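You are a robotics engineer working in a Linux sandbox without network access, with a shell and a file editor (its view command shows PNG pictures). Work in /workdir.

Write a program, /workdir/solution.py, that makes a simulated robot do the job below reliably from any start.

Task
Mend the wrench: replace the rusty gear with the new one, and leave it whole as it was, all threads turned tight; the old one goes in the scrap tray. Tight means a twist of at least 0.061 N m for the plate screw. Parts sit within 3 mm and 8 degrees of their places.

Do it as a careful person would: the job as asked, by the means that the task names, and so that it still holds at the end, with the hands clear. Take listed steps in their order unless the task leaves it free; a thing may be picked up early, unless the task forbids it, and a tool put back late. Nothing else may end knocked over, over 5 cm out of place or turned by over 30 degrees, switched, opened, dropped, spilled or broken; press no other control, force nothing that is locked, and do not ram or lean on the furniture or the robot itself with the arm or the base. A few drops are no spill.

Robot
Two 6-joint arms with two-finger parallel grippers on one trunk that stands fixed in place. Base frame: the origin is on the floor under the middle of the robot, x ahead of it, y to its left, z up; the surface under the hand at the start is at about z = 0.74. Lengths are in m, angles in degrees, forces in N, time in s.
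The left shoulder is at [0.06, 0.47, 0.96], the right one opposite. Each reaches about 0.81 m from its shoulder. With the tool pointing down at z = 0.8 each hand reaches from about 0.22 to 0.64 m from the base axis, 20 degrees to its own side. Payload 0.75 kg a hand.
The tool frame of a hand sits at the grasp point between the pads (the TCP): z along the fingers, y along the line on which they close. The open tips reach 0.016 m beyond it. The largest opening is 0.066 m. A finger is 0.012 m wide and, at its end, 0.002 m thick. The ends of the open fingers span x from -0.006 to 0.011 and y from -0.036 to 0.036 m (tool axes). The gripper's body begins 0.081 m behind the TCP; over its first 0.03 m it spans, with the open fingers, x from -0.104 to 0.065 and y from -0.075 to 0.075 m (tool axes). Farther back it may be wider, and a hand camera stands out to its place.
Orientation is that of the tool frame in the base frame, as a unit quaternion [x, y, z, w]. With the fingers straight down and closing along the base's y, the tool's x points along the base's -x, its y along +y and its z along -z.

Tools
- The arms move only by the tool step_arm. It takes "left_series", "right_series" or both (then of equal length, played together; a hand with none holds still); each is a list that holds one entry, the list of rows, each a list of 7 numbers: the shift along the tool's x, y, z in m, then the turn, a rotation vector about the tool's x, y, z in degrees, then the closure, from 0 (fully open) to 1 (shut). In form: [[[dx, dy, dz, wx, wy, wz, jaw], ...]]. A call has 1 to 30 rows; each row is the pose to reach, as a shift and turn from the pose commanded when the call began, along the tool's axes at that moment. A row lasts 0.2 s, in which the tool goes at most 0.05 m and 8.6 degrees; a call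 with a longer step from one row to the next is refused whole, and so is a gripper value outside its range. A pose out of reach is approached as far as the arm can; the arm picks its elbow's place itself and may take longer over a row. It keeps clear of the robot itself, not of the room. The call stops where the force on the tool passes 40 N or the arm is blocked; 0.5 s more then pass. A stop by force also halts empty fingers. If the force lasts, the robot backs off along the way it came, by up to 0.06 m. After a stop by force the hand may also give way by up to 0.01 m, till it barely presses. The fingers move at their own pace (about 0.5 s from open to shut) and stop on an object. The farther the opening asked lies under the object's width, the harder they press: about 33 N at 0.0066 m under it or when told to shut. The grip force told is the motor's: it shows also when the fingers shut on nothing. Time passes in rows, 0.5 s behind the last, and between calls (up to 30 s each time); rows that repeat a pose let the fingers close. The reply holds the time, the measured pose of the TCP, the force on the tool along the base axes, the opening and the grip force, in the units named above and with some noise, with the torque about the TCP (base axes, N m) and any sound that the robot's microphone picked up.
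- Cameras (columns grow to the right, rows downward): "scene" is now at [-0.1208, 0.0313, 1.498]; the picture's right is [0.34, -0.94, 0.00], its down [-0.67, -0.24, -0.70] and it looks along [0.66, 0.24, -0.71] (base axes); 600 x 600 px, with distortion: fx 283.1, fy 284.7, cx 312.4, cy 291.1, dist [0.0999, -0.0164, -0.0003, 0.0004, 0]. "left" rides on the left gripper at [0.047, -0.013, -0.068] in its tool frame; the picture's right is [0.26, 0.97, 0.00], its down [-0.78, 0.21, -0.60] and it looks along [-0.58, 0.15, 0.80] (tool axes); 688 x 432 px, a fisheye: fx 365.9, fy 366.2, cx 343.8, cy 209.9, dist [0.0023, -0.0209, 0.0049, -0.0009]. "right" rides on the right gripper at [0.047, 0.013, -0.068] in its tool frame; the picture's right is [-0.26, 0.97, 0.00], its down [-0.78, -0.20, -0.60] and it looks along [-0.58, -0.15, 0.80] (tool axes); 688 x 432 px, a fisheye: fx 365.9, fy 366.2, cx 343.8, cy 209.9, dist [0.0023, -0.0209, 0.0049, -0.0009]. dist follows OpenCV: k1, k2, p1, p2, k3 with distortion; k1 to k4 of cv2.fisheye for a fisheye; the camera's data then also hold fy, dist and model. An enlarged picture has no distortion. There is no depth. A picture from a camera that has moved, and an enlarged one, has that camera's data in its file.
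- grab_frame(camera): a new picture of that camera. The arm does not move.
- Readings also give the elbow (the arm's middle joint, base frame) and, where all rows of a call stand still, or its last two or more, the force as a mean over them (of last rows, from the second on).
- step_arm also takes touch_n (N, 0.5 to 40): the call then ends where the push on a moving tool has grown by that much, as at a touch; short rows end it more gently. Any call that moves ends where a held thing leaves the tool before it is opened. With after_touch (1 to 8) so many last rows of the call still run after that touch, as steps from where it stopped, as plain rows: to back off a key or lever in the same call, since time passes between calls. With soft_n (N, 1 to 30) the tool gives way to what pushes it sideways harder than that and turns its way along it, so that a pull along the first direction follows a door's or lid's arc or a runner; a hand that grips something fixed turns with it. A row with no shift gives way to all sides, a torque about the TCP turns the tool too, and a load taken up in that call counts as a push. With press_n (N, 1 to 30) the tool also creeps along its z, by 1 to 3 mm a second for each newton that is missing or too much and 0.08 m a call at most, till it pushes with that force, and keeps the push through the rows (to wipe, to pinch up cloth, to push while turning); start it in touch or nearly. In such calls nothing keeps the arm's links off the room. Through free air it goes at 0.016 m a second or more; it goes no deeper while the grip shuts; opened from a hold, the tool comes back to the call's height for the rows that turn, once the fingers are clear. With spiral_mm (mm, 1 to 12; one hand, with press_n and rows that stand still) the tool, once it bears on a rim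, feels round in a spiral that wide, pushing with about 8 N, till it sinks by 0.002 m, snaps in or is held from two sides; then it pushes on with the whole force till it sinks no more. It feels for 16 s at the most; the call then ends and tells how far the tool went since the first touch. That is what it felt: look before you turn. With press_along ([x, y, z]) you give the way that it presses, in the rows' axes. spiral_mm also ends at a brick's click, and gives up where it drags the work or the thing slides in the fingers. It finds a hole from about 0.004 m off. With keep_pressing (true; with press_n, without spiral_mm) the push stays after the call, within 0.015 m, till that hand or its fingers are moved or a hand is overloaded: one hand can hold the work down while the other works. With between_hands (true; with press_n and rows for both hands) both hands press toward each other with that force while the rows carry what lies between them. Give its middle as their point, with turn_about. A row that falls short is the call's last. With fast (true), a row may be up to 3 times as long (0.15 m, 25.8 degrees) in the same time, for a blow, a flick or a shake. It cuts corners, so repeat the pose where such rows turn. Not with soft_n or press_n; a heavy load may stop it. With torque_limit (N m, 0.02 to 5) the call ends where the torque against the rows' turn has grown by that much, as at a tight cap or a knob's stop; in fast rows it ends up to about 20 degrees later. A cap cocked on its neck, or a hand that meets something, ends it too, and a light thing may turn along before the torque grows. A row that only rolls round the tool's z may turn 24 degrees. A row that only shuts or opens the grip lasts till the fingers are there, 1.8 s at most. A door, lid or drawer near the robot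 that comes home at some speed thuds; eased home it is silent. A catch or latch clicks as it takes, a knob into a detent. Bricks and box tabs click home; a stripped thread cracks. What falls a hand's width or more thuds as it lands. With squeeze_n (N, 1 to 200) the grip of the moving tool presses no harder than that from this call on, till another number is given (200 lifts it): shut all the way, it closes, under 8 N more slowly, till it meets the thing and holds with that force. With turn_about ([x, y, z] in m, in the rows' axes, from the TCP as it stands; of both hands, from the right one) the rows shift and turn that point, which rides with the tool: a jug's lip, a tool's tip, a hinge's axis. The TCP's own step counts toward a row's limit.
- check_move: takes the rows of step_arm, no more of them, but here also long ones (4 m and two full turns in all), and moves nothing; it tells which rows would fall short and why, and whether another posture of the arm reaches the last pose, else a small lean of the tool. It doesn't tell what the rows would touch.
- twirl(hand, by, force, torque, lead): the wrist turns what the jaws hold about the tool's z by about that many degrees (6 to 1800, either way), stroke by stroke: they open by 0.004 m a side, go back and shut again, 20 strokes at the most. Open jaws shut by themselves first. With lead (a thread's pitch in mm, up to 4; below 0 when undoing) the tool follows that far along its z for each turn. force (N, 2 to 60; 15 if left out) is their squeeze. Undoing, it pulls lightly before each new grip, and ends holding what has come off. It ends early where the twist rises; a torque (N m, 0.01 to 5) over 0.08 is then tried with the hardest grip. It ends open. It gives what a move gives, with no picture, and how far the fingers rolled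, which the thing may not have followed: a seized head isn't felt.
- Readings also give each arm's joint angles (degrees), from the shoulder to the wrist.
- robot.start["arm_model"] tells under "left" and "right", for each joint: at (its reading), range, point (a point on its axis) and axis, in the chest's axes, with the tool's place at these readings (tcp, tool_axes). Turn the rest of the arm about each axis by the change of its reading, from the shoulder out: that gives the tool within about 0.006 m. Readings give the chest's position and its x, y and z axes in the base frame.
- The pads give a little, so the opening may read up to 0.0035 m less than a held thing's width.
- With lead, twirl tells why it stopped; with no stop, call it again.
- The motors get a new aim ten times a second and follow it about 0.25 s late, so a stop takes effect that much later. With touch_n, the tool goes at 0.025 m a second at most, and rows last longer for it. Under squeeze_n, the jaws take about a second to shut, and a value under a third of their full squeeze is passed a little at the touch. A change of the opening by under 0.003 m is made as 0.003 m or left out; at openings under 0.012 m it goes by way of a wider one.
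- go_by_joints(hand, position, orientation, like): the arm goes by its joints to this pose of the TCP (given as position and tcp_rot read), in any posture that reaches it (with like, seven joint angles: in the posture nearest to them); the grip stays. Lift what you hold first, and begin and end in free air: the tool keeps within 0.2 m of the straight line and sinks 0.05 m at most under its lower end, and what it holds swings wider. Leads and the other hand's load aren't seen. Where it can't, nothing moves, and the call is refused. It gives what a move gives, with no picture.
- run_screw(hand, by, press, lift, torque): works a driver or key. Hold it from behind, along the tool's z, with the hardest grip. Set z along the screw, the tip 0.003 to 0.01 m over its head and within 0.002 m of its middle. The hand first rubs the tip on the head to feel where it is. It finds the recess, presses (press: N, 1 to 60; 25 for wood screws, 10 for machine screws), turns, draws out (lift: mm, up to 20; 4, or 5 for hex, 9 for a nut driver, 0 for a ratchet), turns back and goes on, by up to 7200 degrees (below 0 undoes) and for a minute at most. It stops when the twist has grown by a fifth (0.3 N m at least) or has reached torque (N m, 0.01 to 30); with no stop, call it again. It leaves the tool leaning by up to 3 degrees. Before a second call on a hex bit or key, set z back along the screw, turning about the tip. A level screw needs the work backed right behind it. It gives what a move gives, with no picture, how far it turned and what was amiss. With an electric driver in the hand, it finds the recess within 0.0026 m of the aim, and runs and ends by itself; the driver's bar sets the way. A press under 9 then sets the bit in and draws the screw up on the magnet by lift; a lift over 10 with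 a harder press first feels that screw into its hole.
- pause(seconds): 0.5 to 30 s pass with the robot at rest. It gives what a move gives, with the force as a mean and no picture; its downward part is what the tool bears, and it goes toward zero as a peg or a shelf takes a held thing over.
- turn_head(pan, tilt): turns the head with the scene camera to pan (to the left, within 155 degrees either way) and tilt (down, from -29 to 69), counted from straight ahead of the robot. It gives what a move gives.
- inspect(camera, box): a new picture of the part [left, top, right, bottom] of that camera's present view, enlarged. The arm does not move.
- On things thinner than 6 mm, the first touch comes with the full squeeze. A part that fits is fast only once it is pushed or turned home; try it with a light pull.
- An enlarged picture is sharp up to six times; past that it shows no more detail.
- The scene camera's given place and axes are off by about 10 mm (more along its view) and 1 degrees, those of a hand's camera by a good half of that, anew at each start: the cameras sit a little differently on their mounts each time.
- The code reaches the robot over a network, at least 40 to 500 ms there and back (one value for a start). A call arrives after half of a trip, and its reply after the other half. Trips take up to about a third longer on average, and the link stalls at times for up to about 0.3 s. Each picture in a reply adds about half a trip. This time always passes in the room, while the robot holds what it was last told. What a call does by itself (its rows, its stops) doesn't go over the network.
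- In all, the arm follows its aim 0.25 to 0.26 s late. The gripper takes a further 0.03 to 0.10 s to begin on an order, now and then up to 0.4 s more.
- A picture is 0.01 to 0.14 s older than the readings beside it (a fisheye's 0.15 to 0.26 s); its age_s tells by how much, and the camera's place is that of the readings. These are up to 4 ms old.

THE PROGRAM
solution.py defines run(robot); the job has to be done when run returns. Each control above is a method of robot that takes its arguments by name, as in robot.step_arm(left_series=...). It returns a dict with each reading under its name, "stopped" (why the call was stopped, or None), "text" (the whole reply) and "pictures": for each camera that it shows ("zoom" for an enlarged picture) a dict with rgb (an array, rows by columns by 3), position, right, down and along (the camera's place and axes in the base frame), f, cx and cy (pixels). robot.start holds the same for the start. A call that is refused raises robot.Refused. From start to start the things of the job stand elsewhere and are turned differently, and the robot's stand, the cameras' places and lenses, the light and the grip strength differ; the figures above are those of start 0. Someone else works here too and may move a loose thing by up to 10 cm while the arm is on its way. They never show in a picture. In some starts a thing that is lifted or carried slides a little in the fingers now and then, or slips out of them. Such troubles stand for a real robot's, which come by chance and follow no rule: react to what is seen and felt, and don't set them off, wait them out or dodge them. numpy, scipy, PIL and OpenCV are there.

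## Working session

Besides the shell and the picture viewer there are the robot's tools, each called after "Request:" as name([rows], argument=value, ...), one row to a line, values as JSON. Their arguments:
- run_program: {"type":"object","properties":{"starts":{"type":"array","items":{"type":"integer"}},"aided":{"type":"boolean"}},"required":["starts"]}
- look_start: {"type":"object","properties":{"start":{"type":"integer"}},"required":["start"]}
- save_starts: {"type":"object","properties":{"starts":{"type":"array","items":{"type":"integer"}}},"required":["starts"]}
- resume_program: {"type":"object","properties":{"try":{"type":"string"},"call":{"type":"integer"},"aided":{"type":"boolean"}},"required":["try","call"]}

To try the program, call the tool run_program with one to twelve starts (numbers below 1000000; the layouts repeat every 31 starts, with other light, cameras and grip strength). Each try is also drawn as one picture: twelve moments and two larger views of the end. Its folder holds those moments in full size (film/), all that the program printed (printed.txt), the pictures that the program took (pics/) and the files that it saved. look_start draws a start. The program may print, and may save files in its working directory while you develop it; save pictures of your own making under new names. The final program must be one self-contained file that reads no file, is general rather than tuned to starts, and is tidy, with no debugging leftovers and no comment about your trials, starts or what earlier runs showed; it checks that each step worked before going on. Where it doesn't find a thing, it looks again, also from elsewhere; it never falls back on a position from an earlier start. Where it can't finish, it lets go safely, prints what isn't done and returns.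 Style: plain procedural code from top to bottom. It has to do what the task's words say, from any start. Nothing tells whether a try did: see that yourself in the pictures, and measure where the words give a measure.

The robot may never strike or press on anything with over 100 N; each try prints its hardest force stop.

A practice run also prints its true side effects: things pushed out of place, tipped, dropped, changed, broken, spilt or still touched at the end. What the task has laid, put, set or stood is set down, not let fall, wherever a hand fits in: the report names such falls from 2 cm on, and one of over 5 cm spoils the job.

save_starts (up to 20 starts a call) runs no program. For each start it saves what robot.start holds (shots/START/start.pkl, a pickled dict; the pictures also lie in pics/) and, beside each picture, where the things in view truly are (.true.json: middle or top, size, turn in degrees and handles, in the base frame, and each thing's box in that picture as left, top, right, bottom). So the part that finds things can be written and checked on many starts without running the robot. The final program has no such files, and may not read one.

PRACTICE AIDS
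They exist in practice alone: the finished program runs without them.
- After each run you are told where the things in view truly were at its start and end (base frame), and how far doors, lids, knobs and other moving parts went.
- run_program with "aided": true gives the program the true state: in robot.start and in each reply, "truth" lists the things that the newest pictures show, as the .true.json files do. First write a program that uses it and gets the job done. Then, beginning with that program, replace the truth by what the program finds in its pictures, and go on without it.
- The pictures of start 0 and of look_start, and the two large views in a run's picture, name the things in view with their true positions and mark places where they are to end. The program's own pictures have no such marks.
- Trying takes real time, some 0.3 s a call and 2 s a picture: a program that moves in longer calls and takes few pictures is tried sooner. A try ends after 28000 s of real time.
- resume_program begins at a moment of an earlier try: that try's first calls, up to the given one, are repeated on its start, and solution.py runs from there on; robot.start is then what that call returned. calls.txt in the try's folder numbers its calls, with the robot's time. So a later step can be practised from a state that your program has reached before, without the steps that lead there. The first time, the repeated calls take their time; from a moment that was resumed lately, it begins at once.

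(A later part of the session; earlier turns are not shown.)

```bash
cd /workdir && cat src/d_kin.py src/e_things.py src/f_arm.py
```

```text
# ---------------------------------------------------------------- arm kinematics

JOINTS = [0, 1, 3, 4, 5, 6]


def arm_of(start, hand):
    model = start["arm_model"][hand]
    chest = frame(start["chest position"], squared_up(np.array(start["chest axes"]).T))
    return {"at": np.array(model["at"])[JOINTS] * DEG,
            "range": np.array(model["range"])[JOINTS] * DEG,
            "point": carry(chest, np.array(model["point"])[JOINTS]),
            "axis": unit(np.array(model["axis"])[JOINTS]) @ chest[:3, :3].T,
            "tool": chest @ frame(model["tcp"], squared_up(np.array(model["tool_axes"]).T))}


def forward(arm, angles):
    """The tool's pose at these joint angles, and its Jacobian."""
    pose, axes, points = np.eye(4), [], []
    spins = turn(arm["axis"] * (angles - arm["at"])[:, None])
    for axis, point, spin in zip(arm["axis"], arm["point"], spins):
        axes.append(pose[:3, :3] @ axis)
        points.append(carry(pose, point))
        pose = pose @ frame(point - spin @ point, spin)
    pose = pose @ arm["tool"]
    return pose, np.hstack([np.cross(axes, pose[:3, 3] - np.array(points)), axes]).T


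def angles_for(arm, goal, angles):
    """The joint angles nearest to the given ones that put the tool at, or near, the goal."""
    for _ in range(50):
        pose, jacobian = forward(arm, angles)
        error = gap(goal, pose)
        if np.abs(error).max() < 1e-6:
            break
        change = np.linalg.solve(jacobian.T @ jacobian + 1e-7 * np.eye(6), jacobian.T @ error)
        angles = np.clip(angles + change * min(1, 0.25 / np.abs(change).max()), *arm["range"].T)
    return angles


def overreach(arm, goal):
    """How far the wrist lies beyond easy reach, with the tool at the goal."""
    shoulder, elbow, wrist = arm["point"][[1, 2, 4]]
    reach = 0.978 * (np.linalg.norm(elbow - shoulder) + np.linalg.norm(wrist - elbow))
    return np.linalg.norm(carry(goal @ inverse(arm["tool"]), wrist) - shoulder) - reach


# ---------------------------------------------------------------- the things of the job
# The board's frame has its origin on the mat under the gear's axis; the wrench's handle lies along -y.

MAT_EDGE = oblong(-123, 193, -428.5, 288) * MM
STEM = np.array([0, -29.25, 0]) * MM
TABLE_TOP, BODY_TOP, PLATE_TOP = -12 * MM, 28 * MM, 32 * MM


def block(x0, x1, y0, y1, height):
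    return prism(oblong(x0, x1, y0, y1) * MM, 0, height * MM, WARM, WARM, WARM, fillet=0.9 * MM)


def finger(side):
    tip = np.array([[-1.46, -0.06, 16], [8.57, -0.06, 16], [8.57, 1.64, 16], [-1.46, 1.64, 16]])
    root = tip + 40 * np.array([[-0.354, 0.099, -1], [0.115, 0.099, -1], [0.197, 0.446, -1], [-0.354, 0.446, -1]])
    heel = np.array([[-32, 0, -62], [22, 0, -62], [22, 45, -62], [-32, 45, -62], [18, 26, -30]])
    tip, root, heel = (c * [MM, side * MM, MM] for c in (tip, root, heel))
    normal = unit(np.cross(np.roll(tip, -1, 0) - tip, root - tip))
    normal *= np.sign(np.sum(normal * (tip - tip.mean(0)), 1))[:, None]
    edges = [edge(tip[i], tip[(i + 1) % 4], UP, normal[i], DARK, pitch=0.5 * MM) for i in range(4)]
    edges += [edge(tip[i], root[i], normal[i - 1], normal[i], DARK, pitch=MM) for i in range(4)]
    return [piece(edges, np.vstack([tip, root])), piece([], np.vstack([root, heel]))]


def gear(outline, facet):
    angle = np.arange(96) * np.pi / 48
    zigzag = np.tile([21.77, 20.4], 48)[:, None] * np.stack([np.cos(angle), np.sin(angle)], 1)
    facets = [line_on_top(carry(yawed(yaw), [[out, -6, 0], [out, 6, 0]])[:, :2] * MM, z * MM, facet, 0.75 * MM, False)
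              for yaw in (0, 90, 180, 270) for out, z in ((8.15, 55), (9.5, 53.6))]
    return [prism(oblong(-9.5, 9.5, -9.5, 9.5) * MM, 34 * MM, (54.8 if outline else 53.4) * MM, outline, outline, fillet=1.5 * MM),
            prism(disc(13.15 * MM, 24), 21.7 * MM, 34 * MM, side=outline),
            prism(disc((21.7 if outline else 20) * MM), 0, 21.2 * MM, side=outline),
            line_on_top(zigzag * MM, 21.7 * MM, facet), *facets]


BOARD = [line_on_top(MAT_EDGE, 0, MAT, pitch=8 * MM),
         block(32.65, 43.6, -8, 16, 11), block(-43.6, -32.65, -8, 16, 11), block(-10, 10, 32.7, 42.7, 11),
         block(14.8, 25.5, -247.4, -223.4, 11), block(-25.5, -14.8, -247.4, -223.4, 11),
         block(-10, 10, -282, -272, 11), block(83, 107, -270, -205, 9),
         block(-110, -50, 107, 113, 8), block(-110, -50, 167, 173, 8)]
BODY = [prism(pear(32, 23, 45.1) * MM, 0, BODY_TOP, top=ANY, crease=ANY),
        prism(oblong(-14, 14, -270, -68) * MM, 0, 25 * MM),
        line_on_top(np.array([[-12.95, -24], [-12.95, -35.9], [12.95, -35.9], [12.95, -24]]) * MM, BODY_TOP, DARK, closed=False)]
PAWL = [prism(oblong(-2.42, 2.42, -3.6, 3.6) * MM, BODY_TOP, 40.5 * MM, top=ANY, side=ANY, crease=ANY, pitch=0.6 * MM),
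        line_on_top(oblong(-1.43, 1.43, -2.62, 2.62) * MM, 42 * MM, ANY, pitch=0.6 * MM)]
PLATE = [prism(pear(30, 21, 45.1) * MM, 0, 4 * MM, top=ANY, foot=ANY), prism(disc(17.5 * MM, 24), 4 * MM, 12 * MM),
         line_on_top(disc(4.75 * MM) + STEM[:2], 4 * MM, ANY, 0.6 * MM), line_on_top(disc(13.75 * MM), 12 * MM, ANY)]
LEVER = [prism(disc(7 * MM), 0.3 * MM, 13 * MM, RED, RED, fillet=0.5 * MM, pitch=MM),
         prism(np.array([[-2.4, -24.9], [2.4, -24.9], [3.95, -5], [-3.95, -5]]) * MM, 0.3 * MM, 13 * MM, RED, RED,
               fillet=0.5 * MM, pitch=MM)]
SCREW = [prism(disc(4.25 * MM, 32), 0, 4.5 * MM, top=ANY, side=ANY, foot=ANY, crease=ANY, fillet=0.4 * MM, pitch=0.5 * MM),
         prism(disc(2.45 * MM, 16), -12.5 * MM, 0, side=ANY, pitch=0.5 * MM), line_on_top(disc(2.15 * MM, 24), 4.5 * MM, ANY, 0.5 * MM)]
TRAY = [prism(np.vstack([disc(10 * MM, 16)[4 * i:4 * i + 4] + corner for i, corner in
                         enumerate(oblong(40, -40, 47.5, -47.5) * MM)]), 0, 28 * MM, top=WARM, foot=WARM, fillet=MM, pitch=3 * MM)]
FINGERS = {side: finger(side) for side in (-1, 1)}
PALM = np.vstack([*grid(-104, 66, -78, 79, -68, 13), *grid(20, 70, -37, 12, -52, 12)]) * MM
SHAPES = {"board": BOARD, "body": BODY, "pawl": PAWL, "plate": PLATE, "lever": LEVER, "tray": TRAY,
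          "near screw": SCREW, "far screw": SCREW, "rusty gear": gear(ANY, NONE), "new gear": gear(NONE, ANY)}

# What each part of the whole wrench sits on, and where.
SEATS = {"pawl": ("body", STEM), "plate": ("body", UP * BODY_TOP), "lever": ("pawl", UP * PLATE_TOP),
         "rusty gear": ("body", UP * 6 * MM), "new gear": ("body", UP * 6 * MM),
         "near screw": ("plate", np.array([-12, -50, 4]) * MM), "far screw": ("plate", np.array([12, -50, 4]) * MM)}
SCREWS, GEARS = ("near screw", "far screw"), ("rusty gear", "new gear")


# ---------------------------------------------------------------- the robot and its errors
# cell.errors holds the left arm's joint offsets and sag, its camera's mount and the board's pose.
# A joint only moves once its command leads it by cell.slack, give or take its FRICTION.

cell = SimpleNamespace()
OFFSET, SAG, MOUNT, PLACE = (slice(i, i + 6) for i in (0, 6, 12, 18))
ERROR_SIZES = np.r_[np.array([2, 2, 2, 2.5, 2, 2.5, 0.01, 1, 1, 1, 1, 0.01]) * DEG,
                    np.full(3, 6 * MM), np.full(3, 0.7 * DEG), np.full(3, 15 * MM), np.array([0.1, 0.1, 1.5]) * DEG]
SLACK = np.array([0, -0.7, 0.25, 0.25, -0.47, 0]) * DEG
FRICTION = np.array([0.37, 0.88, 0.6, 0.25, 0.37, 0.45]) * DEG
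LAG_PER_NEWTON = np.array([0, 0.1, 0.075, 0, 0, 0]) * DEG
JOINT_EASE = np.array([0.15, 20, 0.4, 20, 20, 20]) * DEG
STRIDE = np.repeat([8 * MM, 2 * DEG], 3)
WIDEST, CLEAR, MARGIN = 66 * MM, 70 * MM, 14 * MM
TIPS = UP * 16 * MM
DOWN = frame(axes=np.diag([-1.0, 1.0, -1.0]))


class Unfinished(Exception):
    """A step that did not work."""


class Dropped(Exception):
    """The held thing has left the fingers."""


def order(control, **arguments):
    cell.reading = getattr(cell.robot, control)(**arguments)
    return cell.reading


def read_pose(hand="left"):
    return frame(cell.reading[hand + "_position"], Rotation.from_quat(cell.reading[hand + "_tcp_rot"]).as_matrix())


def read_angles(hand="left"):
    """The joint readings, their rounding mended with the reading of the tool's pose."""
    angles = np.array(cell.reading[hand + "_joint angles"])[JOINTS] * DEG
    pose, jacobian = forward(cell.arms[hand], angles)
    weighted = jacobian.T * np.repeat([100, 1], 3)
    return angles + np.linalg.solve(weighted @ jacobian + np.eye(6), weighted @ gap(read_pose(hand), pose))


def read_lag():
    angles = read_angles()
    return angles_for(cell.arms["left"], cell.command["left"], angles) - angles


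def opening():
    return cell.reading["left_width"]


def board_pose():
    return nudged(cell.board, cell.errors[PLACE]) @ frame(-cell.trim)


def mount_pose():
    return nudged(cell.mount, cell.errors[MOUNT])


def weight_levers(angles):
    pose, jacobian = forward(cell.arms["left"], angles)
    return jacobian[2] + np.cross(jacobian[3:].T, pose[:3, :3] @ [-0.01, 0, -0.12])[:, 2]


def true_angles(angles):
    return angles + cell.errors[OFFSET] + cell.errors[SAG] * weight_levers(angles)


def tool_pose(angles=None):
    """Where the left tool truly is, in the board's frame."""
    angles = read_angles() if angles is None else angles
    return inverse(board_pose()) @ forward(cell.arms["left"], true_angles(angles))[0]


def angles_at(goal, near):
    """The joint readings that put the left tool at this pose in the board's frame."""
    angles = angles_for(cell.arms["left"], board_pose() @ goal, near)
    return 2 * angles - true_angles(angles)


def moved_over(lever):
    """Turns a step of a rigid body at one point into its step at the point that lies lever from there."""
    matrix = np.eye(6)
    matrix[:3, 3:] = np.cross(lever, np.eye(3))
    return matrix


def camera_model(angles):
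    """The hand camera's pose in the board's frame (in the tool's, without angles) and its slopes by the errors."""
    slopes = np.zeros((6, len(ERROR_SIZES)))
    if angles is None:
        slopes[:, MOUNT] = np.eye(6)
        return mount_pose(), slopes
    tool, jacobian = forward(cell.arms["left"], true_angles(angles))
    camera, board = tool @ mount_pose(), board_pose()
    slopes[:, OFFSET] = moved_over(camera[:3, 3] - tool[:3, 3]) @ jacobian
    slopes[:, SAG] = slopes[:, OFFSET] * weight_levers(angles)
    slopes[:, MOUNT] = np.kron(np.eye(2), tool[:3, :3])
    slopes[:, PLACE] = -moved_over(camera[:3, 3] - board[:3, 3])
    return inverse(board) @ camera, np.kron(np.eye(2), board[:3, :3].T) @ slopes


def calibrate(angles, camera):
    """Add a sighting of the hand camera's pose, and fit the errors to all sightings so far."""
    weight = np.linalg.inv(camera["doubt"] + (spread(0.05, 0.02) if angles is None else spread(0.15, 0.05)))
    cell.sightings.append((angles, camera["pose"], weight))
    for round_ in range(4):
        normal = np.diag(ERROR_SIZES ** -2.0)
        pull = -normal @ cell.errors
        for angles, pose, weight in cell.sightings:
            expected, slopes = camera_model(angles)
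            miss = gap(pose, expected)
            trust = 1 / (1 + miss @ weight @ miss / 25) if round_ else 1
            normal += trust * slopes.T @ weight @ slopes
            pull += trust * slopes.T @ weight @ miss
        cell.error_doubt = np.linalg.inv(normal)
        cell.errors = cell.errors + cell.error_doubt @ pull


# ---------------------------------------------------------------- where things are
# cell.places gives for each thing what it is on (None for the table) and its pose there.

def place_of(name):
    if name in (None, "hand"):
        return tool_pose() if name else frame()
    on, pose = cell.places[name]
    return place_of(on) @ pose


def bottom_of(name):
    """The hand, or the lowest thing of the pile that this one is part of."""
    return bottom_of(cell.places[name][0]) if name != "hand" and cell.places[name][0] else name


def attach(name, on):
    cell.places[name] = (on, inverse(place_of(on)) @ place_of(name))


def seat_of(name):
    return place_of(SEATS[name][0]) @ frame(SEATS[name][1])


def held():
    return next((name for name, (on, _) in cell.places.items() if on == "hand"), None)


def corners_of(name):
    return np.vstack([part["corners"] for part in solids(SHAPES[name])])


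def middle_of(name):
    return carry(place_of(name), corners_of(name).mean(0))


def is_loose(name):
    return name not in cell.places or cell.places[name][0] is None


def ground(points):
    """The height of the board, or of the table, under each point."""
    on_board = (points[..., :2] > MAT_EDGE.min(0) - 8 * MM) & (points[..., :2] < MAT_EDGE.max(0) + 8 * MM)
    return np.where(on_board.all(-1), 0, TABLE_TOP)


def skyline(points, margin, but=None):
    """The height of what stands within the margin of each point, leaving out one thing."""
    heights = ground(points)
    for name in cell.places:
        for part in solids(SHAPES[name]) if name != but and bottom_of(name) != "hand" else []:
            corners = carry(place_of(name), part["corners"])
            sides = ConvexHull(corners[:, :2]).equations
            near = (points[..., :2] @ sides[:, :2].T + sides[:, 2]).max(-1) < margin
            heights[near] = np.maximum(heights[near], corners[:, 2].max())
    return heights


def lacking(poses, width, margin=MARGIN, but=None):
    """How far the tool must rise from each pose till the hand and its load clear everything by the margin."""
    fingers = [np.linspace(*np.split(shape[0]["corners"], 2), 7).reshape(-1, 3) + [0, side * width / 2, 0]
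               for side, shape in FINGERS.items()]
    load = [carry(inverse(tool_pose()) @ place_of(n), corners_of(n)) for n in cell.places if bottom_of(n) == "hand"]
    points = np.array([carry(pose, np.vstack([PALM, *fingers, *load])) for pose in poses])
    return (skyline(points, 0.75 * margin, but) + margin - points[..., 2]).max(1)


def working_point():
    """The foot of what the fingers hold, or else their tips, in the tool's frame."""
    return cell.places[held()][1][:3, 3] if held() else TIPS


# ---------------------------------------------------------------- moving

def upright(place, yaw):
    return frame(place) @ yawed(yaw) @ DOWN


def raised(pose, height):
    return frame(UP * height) @ pose


def leaned(goal):
    """The goal, leaned outward about the fingertips as far as the arm's reach demands."""
    arm, tips = cell.arms["left"], frame(carry(goal, TIPS))
    axis = unit(np.cross(tips[:3, 3] - carry(inverse(board_pose()), arm["point"][1]), UP))
    for angle in np.arange(0, 40, 0.25) * DEG:
        pose = tips @ frame(axes=turn(axis * angle)) @ inverse(tips) @ goal
        if overreach(arm, board_pose() @ pose) < 0:
            break
    return pose


def play(hand, rows, end, **options):
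    """Play the rows, which lead to the end pose; returns why the arm stopped, or None."""
    rows = [[*map(float, row), cell.jaw[hand]] for row in rows]
    stopped = order("step_arm", **{hand + "_series": [rows]}, **options)["stopped"]
    cell.command[hand] = end
    if stopped or "out of reach" in cell.reading["text"] or np.linalg.norm(gap(end, read_pose(hand))[3:]) > 15 * DEG:
        cell.command[hand] = read_pose(hand)
        cell.slack *= hand != "left"
    if hand == "left" and held() and opening() < cell.grip - 4 * MM:
        raise Dropped
    return stopped


def send(hand, poses, width=None, hold=0):
    """Command these poses of the base frame in turn; returns why the arm stopped, or None."""
    if width is not None:
        cell.jaw[hand] = 1 - width / WIDEST
    path, last = [], cell.command[hand]
    for pose in poses + poses[-1:] * hold:
        step = gap(pose, last)
        count = int(max(np.linalg.norm(step[:3]) / 0.045, np.linalg.norm(step[3:]) / (8.3 * DEG))) + 1
        path += [nudged(last, step * (i + 1) / count) for i in range(count)]
        last = pose
    for part in (path[first:first + 20] for first in range(0, len(path), 20)):
        steps = [inverse(cell.command[hand]) @ pose for pose in part]
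        if play(hand, [np.r_[step[:3, 3], turn_vector(step) / DEG] for step in steps], part[-1]):
            break
    return cell.reading["stopped"]


def set_jaws(width):
    send("left", [cell.command["left"]], width)


def relax():
    """Ease the command to where no joint is about to slip."""
    send("left", [forward(cell.arms["left"], read_angles() + cell.slack)[0]])


def roll(degrees, width, **options):
    """Set the jaws, then roll the left wrist; a positive roll tightens a screw."""
    cell.jaw["left"] = 1 - width / WIDEST
    turns = np.r_[np.linspace(0, degrees, int(abs(degrees) / 23.9) + 2), degrees]
    return play("left", [[0, 0, 0, 0, 0, t] for t in turns], cell.command["left"] @ yawed(degrees), **options)


def roll_for(goal):
    """The wrist's roll at this pose of the tool in the board's frame."""
    arm, goal = cell.arms["left"], board_pose() @ goal
    out = goal[:3, 3] - arm["point"][0]
    return np.angle(-(goal[0, 0] + 1j * goal[1, 0]) / (out[0] + 1j * out[1])) - cell.errors[OFFSET][5]


def within_reach(goal):
    """Whether the left arm can take this pose, and stay clear of a straight wrist and of the ends of its roll."""
    if overreach(cell.arms["left"], board_pose() @ goal) > 0:
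        return False
    angles = angles_at(goal, np.r_[read_angles()[:3], 0, 70 * DEG, roll_for(goal)])
    return abs(angles[3]) < 75 * DEG and angles[4] > 15 * DEG and abs(angles[5]) < 165 * DEG


def push(hand="left"):
    """The upward force that a hand reads, the joints' friction included."""
    return cell.reading.get(hand + "_mean force", cell.reading[hand + "_contact_force"])[2]


def note_slack(moved):
    """Learn the slack of the joints that have just moved freely, by these angles."""
    if not cell.reading["stopped"] and -11 < push() < 4.5:
        cell.slack += 0.5 * (np.abs(moved) > 0.25 * DEG) * (read_lag() - np.sign(moved) * FRICTION - cell.slack)


def way(goal):
    """The left tool's poses from where it is straight to a goal in the board's frame."""
    start = tool_pose()
    step = gap(goal, start)
    yaw = turn_vector(goal @ inverse(start))[2]
    yaw += 2 * np.pi * np.round((roll_for(goal) - read_angles()[5] - yaw) / (2 * np.pi))
    step[3:] = turn_vector(yawed(-yaw / DEG) @ goal @ inverse(start))
    pace = 12 * MM if held() else 25 * MM
    count = int(max(np.linalg.norm(step[:3]) / pace, abs(yaw) / (7.5 * DEG), np.linalg.norm(step[3:]) / (5 * DEG))) + 1
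    return [nudged(nudged(start, step * part), np.r_[0, 0, 0, 0, 0, yaw * part])
            for part in np.r_[np.arange(count), count - 0.25, count] / count]


def follow(poses, width=None):
    """Move the left tool along a way, allowing for the joints' friction."""
    angles, lag, commands = read_angles(), read_lag(), []
    for pose in poses[1:]:
        before, angles = angles, angles_at(pose, angles)
        share = np.clip(np.abs(angles - before) / (0.3 * DEG), 0, 1)
        lag += share * (cell.slack + np.sign(angles - before) * FRICTION - lag)
        commands.append(forward(cell.arms["left"], angles + lag)[0])
    send("left", commands, width, hold=1)
    note_slack(angles - before)


def glide(goal, width=None):
    follow(way(leaned(goal)), width)


def travel(goal, width=None):
    """Go to the goal, or as near above it as is safe, passing over all that is in the way. A load is carried low."""
    for least in (0 if held() else CLEAR, 2 * CLEAR):
        poses = way(leaned(goal))
        heights = np.array([carry(pose, TIPS)[2] for pose in poses])
        lack = np.maximum(lacking(poses, width or opening()), 0)
        level = np.maximum(heights + maximum_filter1d(lack, 3), least)
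        rises = np.minimum(np.maximum.accumulate(level), np.maximum.accumulate(level[::-1])[::-1]) - heights
        arch = [leaned(raised(pose, rise)) for pose, rise in zip(poses, rises)]
        if rises[0] > 4 * MM:
            glide(arch[0])
        follow(arch, width)
        if np.linalg.norm(miss(arch[-1])[:3]) < 15 * MM:
            if rises[-1] > lack[-1] + 4 * MM:
                glide(raised(poses[-1], lack[-1]))
            return


def miss(goal):
    """The step from the tool to the goal, taken at the working point."""
    return gap(goal @ frame(working_point()), tool_pose() @ frame(working_point()))


def steer(goal, rise, force=0.0):
    """One small step: the tool rises (or sinks) by so much, presses down harder by force, and makes for the goal's axis.

    The wrist does most of the sideways work and the shoulder the height, since the big joints stick.
    """
    arm, angles, lag = cell.arms["left"], read_angles(), read_lag()
    step = np.clip(miss(goal), -STRIDE, STRIDE)
    step[2] = rise
    tool, jacobian = forward(arm, true_angles(angles))
    jacobian = np.kron(np.eye(2), board_pose()[:3, :3].T) @ moved_over(tool[:3, :3] @ working_point()) @ jacobian
    weighted = jacobian.T @ np.linalg.inv(spread(0.1, 0.5))
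    change = np.linalg.solve(weighted @ jacobian + np.diag(JOINT_EASE ** -2.0), weighted @ step)
    lag[3:] = cell.slack[3:] = np.clip(0.7 * cell.slack[3:] + 0.3 * lag[3:], -1.2 * DEG, 1.2 * DEG)
    if rise:
        brink = cell.slack[1] - np.sign(rise) * (FRICTION[1] - 0.25 * DEG)
        lag[1] = min(lag[1], brink) if rise > 0 else max(lag[1], brink)
    send("left", [forward(arm, angles + change + lag + force * LAG_PER_NEWTON)[0]], hold=2)
    note_slack((read_angles() - angles) * (np.arange(6) < 3))


def centre(goal, within=0.5 * MM):
    """Bring the working point onto the goal's axis."""
    for _ in range(4):
        if np.linalg.norm(miss(goal)[:2]) > within:
            steer(goal, 0)


def lower(goal, force=5.5, pace=3 * MM):
    """Sink along the goal's axis; returns whether the tool got there before it met something."""
    for _ in range(40):
        left = -miss(goal)[2]
        if left < 0.5 * MM:
            return True
        steer(goal, -np.clip(left / 2, min(left, pace), 4 * pace))
        if push() > force:
            break
    return False


def lift(goal, pace=8 * MM, force=20):
    """Rise along the goal's axis; returns whether the tool got there without pulling hard."""
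    for _ in range(20):
        if miss(goal)[2] < 0:
            return True
        steer(goal, min(pace, miss(goal)[2] + 2 * MM))
        if push() < -force:
            break
    return False
```

```bash
cd /workdir && cat src/g_eye.py
```

```text
# ---------------------------------------------------------------- looking

def enlarged(name, picture, camera, point, radius):
    """An enlarged picture of what lies within the radius round a point."""
    seen = carry(inverse(camera), point)
    size = np.array(picture["rgb"].shape[1::-1])
    half = np.clip(picture["f"] * radius / np.linalg.norm(seen), size[0] / 12, size[1] / 2 - 1)
    middle = np.clip(project(picture, seen), half, size - half)
    return cell.robot.inspect(camera=name, box=[int(v) for v in (*(middle - half), *(middle + half))])["pictures"]["zoom"]


def from_above(picture, camera, points):
    """The colours that the picture shows at a grid of points."""
    pixels = project(picture, carry(inverse(camera), points)).astype(np.float32)
    return cv2.remap(cv2.GaussianBlur(picture["rgb"], (0, 0), 0.8), pixels, None, cv2.INTER_LINEAR).astype(float) + 3


def is_mat(colours):
    red, green, blue = np.moveaxis(colours, -1, 0)
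    return (blue > 1.3 * red) & (green > 1.1 * red) & (blue > 40)


def has_tint(name, colours):
    """Where the colours are those of this thing."""
    red, green, blue = np.moveaxis(colours, -1, 0)
    light = colours.mean(-1) / np.median(np.r_[colours[is_mat(colours)].ravel(), 80])
    warm = np.log(red / blue)
    return {"lever": (red > 2 * green) & (green < 1.35 * blue),
            "tray": (red > 1.6 * green) & (green > 1.35 * blue) & (light > 0.7),
            "plate": (light < 0.5) & (np.abs(warm) < 0.4),
            "new gear": (light > 1.2) & (np.abs(warm) < 0.3),
            "rusty gear": (red > 1.35 * green) & (green > 1.1 * blue) & (light < 0.9)}[name]


def blobs(mask, least=1):
    """The mask's connected parts, largest first."""
    count, labels, stats, _ = cv2.connectedComponentsWithStats(mask.astype(np.uint8))
    return [labels == i for i in sorted(range(1, count), key=lambda i: -stats[i, 4]) if stats[i, 4] >= least]


def thing(shape, on, pose, doubt=None):
    return {"shape": shape, "on": on, "pose": pose, "doubt": spread(0, 0) if doubt is None else doubt}


def flat(shift_mm, turn_deg):
    """The doubt of a thing that can only slide and turn on a level top."""
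    return spread([shift_mm, shift_mm, 0], [0, 0, turn_deg])


def known_things(doubts):
    """The board, the wrench, what is held, and the loose things that have a doubt."""
    names = [n for n in cell.places if bottom_of(n) in ("board", "body", "hand", *doubts)]
    return {n: thing(shape_of(n, place_of(n)), *cell.places[n], doubts.get(n)) for n in names}


def shape_of(name, pose):
    """The new gear's sides mirror the mat while it stands, and only show an outline once it has fallen over."""
    return SHAPES["rusty gear"] if name == "new gear" and pose[2, 2] < 0.7 else SHAPES[name]


def finger_things(on, outlined):
    return {f"finger {side}": thing(shape if outlined else bare(shape), on, frame([0, side * opening() / 2, 0]))
            for side, shape in FINGERS.items()}


def find_board():
    """Find the board in the scene camera; returns its rough pose in the base frame, or None."""
    picture = cell.robot.grab_frame(camera="scene")["pictures"]["scene"]
    camera = told_camera(picture)
    points = grid(0.1, 0.9, -0.7, 0.7, 0.75, 3 * MM)
    for mat in blobs(is_mat(from_above(picture, camera, points)), 8000)[:2]:
        middle, sides, angle = cv2.minAreaRect(points[mat][:, :2].astype(np.float32))
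        yaw = (angle + 90 * (sides[0] > sides[1]) + 90) % 180 - 90
        close = enlarged("scene", picture, camera, [*middle, 0.75], 0.4)
        for half_turn in (0, 180):
            board = frame([*middle, 0.75]) @ yawed(yaw + half_turn) @ frame([*-MAT_EDGE.mean(0), 0])
            things = {"camera": thing([], None, inverse(board) @ camera, spread(12, 0.8)), **known_things({})}
            result = fit([close], things)
            if result["board"]["share"] > 0.6:
                cell.overview = {**close, "eye": result["camera"]["pose"]}
                return camera @ inverse(cell.overview["eye"])
    return None


def look_at_fingers():
    picture = cell.robot.grab_frame(camera="left")["pictures"]["left"]
    camera, slopes = camera_model(None)
    fingers = finger_things(None, True)
    doubt = slopes @ cell.error_doubt @ slopes.T + spread(1, 0.3)
    result = fit([picture], {"camera": thing([], None, camera, doubt), **fingers})
    seen = min(result[name]["share"] for name in fingers) > 0.6
    if seen:
        calibrate(None, result["camera"])
    return seen


def take_pictures(point, radius):
    """The hand camera's view once the arm has come to rest, and the same enlarged round a point."""
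    order("pause", seconds=0.5)
    cell.pictures = [cell.robot.grab_frame(camera="left")["pictures"]["left"]]
    if point is not None:
        cell.pictures.append(enlarged("left", cell.pictures[0], camera_model(read_angles())[0], point, radius))


def look(point=None, radius=0.05, doubts=None):
    """Look, and correct the arm's errors and the things' places. Returns the names of the things recognised.

    doubts tells for some things how far off their places may be.
    """
    doubts = {"body": flat(0.7, 0.25), **(doubts or {})}
    cell.trim = np.zeros(3)
    take_pictures(point, radius)
    camera, slopes = camera_model(read_angles())
    result = fit(cell.pictures, {"camera": thing([], None, camera, slopes @ cell.error_doubt @ slopes.T + spread(0.5, 0.15)),
                                 "hand": thing([], "camera", inverse(mount_pose())),
                                 **finger_things("hand", False), **known_things(doubts)})
    camera = result["camera"]["pose"]
    fingers = [(t["shape"], camera @ inverse(mount_pose()) @ t["pose"]) for t in finger_things(None, False).values()]
    cell.views = [{**picture, "eye": camera, "fingers": fingers} for picture in cell.pictures]
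    seen = [name for name in cell.places if name in result and result[name]["share"] > 0.55]
    if "board" in seen and result["board"]["shown"] > 100:
        calibrate(read_angles(), result["camera"])
    if point is not None:
        cell.trim = carry(camera @ inverse(camera_model(read_angles())[0]), point) - point
    for name in set(doubts) & {"body", *seen}:
        cell.places[name] = (cell.places[name][0], result[name]["pose"])
    return seen


def identify(name, on, guesses, doubt, views):
    """Fit a thing to the views from each guess of its pose, and keep the best fit if it is good."""
    things = {n: {**t, "shape": bare(t["shape"])} for n, t in known_things({}).items() if name not in (n, t["on"])}
    things.update(hand=thing([], None, tool_pose()), camera=thing([], None, frame()))
    results = [fit(views, {**things, name: thing(shape_of(name, guess), on, guess, doubt)})[name] for guess in guesses]
    good = [r for r in results if r["shown"] > 35 * len(views) and r["share"] > (0.5 if name in SCREWS else 0.6)]
    if good:
        cell.places[name] = (on, max(good, key=lambda r: r["shown"] * (r["share"] - 0.4))["pose"])
    return bool(good)


def silhouette(view, things):
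    """The pixels of an enlarged view that these shapes cover, at their poses."""
    mask = np.zeros(view["rgb"].shape[:2], np.uint8)
    for shape, pose in things:
        for part in solids(shape):
            corners = carry(inverse(view["eye"]) @ pose, part["corners"])
            corners[:, 2] = np.maximum(corners[:, 2], 5 * MM)
            cv2.fillConvexPoly(mask, cv2.convexHull(project(view, corners).round().astype(np.int32)), 1)
    return mask > 0


def tint_votes(name, view):
    """A small copy of an enlarged view, and how much each of its pixels speaks for the thing."""
    scale = 108 / len(view["rgb"])
    small = {"rgb": cv2.resize(view["rgb"], None, fx=scale, fy=scale, interpolation=cv2.INTER_AREA), "eye": view["eye"],
             **{key: view[key] * scale for key in ("f", "cx", "cy")}}
    others = silhouette(small, [(SHAPES[n], place_of(n)) for n in cell.places if bottom_of(n) != name])
    votes = np.where(has_tint(name, small["rgb"] + 3.0), 1, -0.5)
    return small, votes * np.where(others, 0.5, 1) * ~silhouette(small, view["fingers"])


def tumbled_guesses(name, views, place):
    """Poses, in any attitude, at which a thing near this place covers the patches of its tint in the views."""
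    def score(pose):
        points = carry(pose, corners - middle)
        sunk = max((ground(points) - points[:, 2]).max() - MM, 0)
        return sum(votes[silhouette(view, [(SHAPES[name], pose @ frame(-middle))])].sum() for view, votes in maps) - 20 * sunk / MM

    draw, corners, maps = np.random.default_rng(0), corners_of(name), [tint_votes(name, view) for view in views]
    middle, size = corners.mean(0), np.ptp(corners, axis=0).max()
    poses = [frame([*draw.normal(place[:2], 12 * MM), draw.uniform(5, 50) * MM], turn(draw.normal(size=3) * attitudes))
             for attitudes in [2, 2, [0.3, 0.3, 3]] * 200]
    climbers = [[score(pose), pose] for pose in poses]
    for count, reach in ((160, 0.6), (80, 0.35), (40, 0.2), (24, 0.1), (24, 0.05)):
        climbers = sorted(climbers, key=lambda climber: -climber[0])[:count]
        for climber in climbers * (1400 // count):
            pose = nudged(climber[1], draw.normal(size=6) * reach * np.repeat([size / 4, 1], 3) * draw.random())
            climber[:] = max(climber, [score(pose), pose], key=lambda tried: tried[0])
    return [pose @ frame(-middle) for _, pose in sorted(climbers, key=lambda climber: -climber[0])]


def patches(name, view):
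    """Rough poses for a thing, from the patches of its tint in a view, the large ones with mat round them first."""
    corners = corners_of(name)
    points = grid(-0.19, 0.19, -0.25, 0.32, min(corners[:, 2].max(), 22 * MM), 1.5 * MM)
    colours = from_above(view, view["eye"], points)
    mask = has_tint(name, colours) & (colours.max(-1) > 4)
    for other, pose in view.get("fingers", []) + [(BODY, place_of("body"))] * (name == "new gear"):
        mask[mask] = ~hidden(points[mask], view["eye"][:3, 3], other, pose)
    area = np.prod(np.ptp(corners, axis=0)[:2]) / (1.5 * MM) ** 2
    found = []
    for blob in blobs(cv2.morphologyEx(mask.astype(np.uint8), cv2.MORPH_OPEN, np.ones((3, 3))), area / 8):
        middle, sides, angle = cv2.minAreaRect(points[blob][:, :2].astype(np.float32))
        around = (cv2.dilate(blob.astype(np.uint8), np.ones((21, 21))) > 0) & ~blob
        if blob.sum() < 2 * area:
            found.append((min(sides) * is_mat(colours[around]).mean(), frame([*middle, 0]) @ yawed(angle + 90 * (sides[0] > sides[1]))))
    return [pose for _, pose in sorted(found, key=lambda patch: -patch[0])]


def gear_guesses(place):
    """The poses at which a gear near this place would have its teeth where the last view shows them."""
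    points = grid(-0.05, 0.05, -0.05, 0.05, 21.7 * MM, 0.35 * MM) + [*place[:2], 0]
    ring = grid(-66, 67, -66, 67, 0, 1) @ [0.35 * MM, 0.35j * MM, 0]
    teeth = np.exp(-0.5 * ((np.abs(ring) - 21.1 * MM) / (0.5 * MM)) ** 2 - 48j * np.angle(ring))
    response = fftconvolve(np.log(from_above(cell.views[-1], cell.views[-1]["eye"], points).mean(2)), teeth, "same")
    best = np.unravel_index(np.abs(response).argmax(), response.shape)
    return [frame(points[best] - UP * 21.7 * MM) @ yawed(7.5 * i - np.angle(response[best]) / 48 / DEG) for i in range(12)]


def recognise(name, place, views):
    """Make out a loose thing that stands upright near this place."""
    if name in GEARS:
        guesses = gear_guesses(place)
        top = from_above(views[-1], views[-1]["eye"], carry(guesses[0], grid(-5, 5, -5, 5, 55, 1) * MM))
        rusty = np.median(top[..., 0] / top[..., 2]) > 1.5
        return rusty == (name == "rusty gear") and identify(name, None, guesses, flat(0.4, 0.5), views)
    if name in cell.places and identify(name, None, [place_of(name)], spread([2, 2, 0.3], [0.5, 0.5, 3]), views):
        return True
    corners = corners_of(name)
    middle = (corners.min(0) + corners.max(0)) / 2 * [1, 1, 0]
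    guesses = [pose @ yawed(yaw) @ frame(-middle) for pose in patches(name, cell.views[0]) for yaw in (0, 180)
               if np.linalg.norm(pose[:2, 3] - place[:2]) < 45 * MM]
    return identify(name, None, guesses, flat(3, 6), views)


def socket_contrast(pose, views):
    """How much darker than its rim the middle of the hub's top is, for a lever at this pose."""
    face = grid(-5.5, 5.6, -5.5, 5.6, 13, 0.25)
    x, y = np.abs(face[..., 0]), np.abs(face[..., 1])
    middle, rim = (x < 2) & (y < 3.2), ((x > 3.2) | (y > 4.4)) & (np.hypot(x, y) < 5.8)
    shades = [np.log(from_above(view, view["eye"], carry(pose, face * MM))).mean(2) for view in views
              if unit(carry(inverse(pose), view["eye"][:3, 3]) - UP * 13 * MM)[2] > 0.18]
    return np.median([np.median(shade[rim]) - np.median(shade[middle]) for shade in shades] or 0.1)


def ball_contrasts(name):
    """How plainly each face of a gear's square drive shows the detent ball; NaN for the faces turned away."""
    view, face = cell.views[-1], grid(-3.5, 3.6, 41.8, 48.9, -9.5, 0.25)[..., [0, 2, 1]] * MM
    contrasts = np.full(4, np.nan)
    for i in range(4):
        pose = place_of(name) @ yawed(90 * i)
        if unit(carry(inverse(pose), view["eye"][:3, 3]) - face[14, 14])[1] < -0.18:
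            shade = np.log(from_above(view, view["eye"], carry(pose, face)))
            contrasts[i] = np.abs(shade - cv2.GaussianBlur(shade, (0, 0), 6)).mean()
    return contrasts
```

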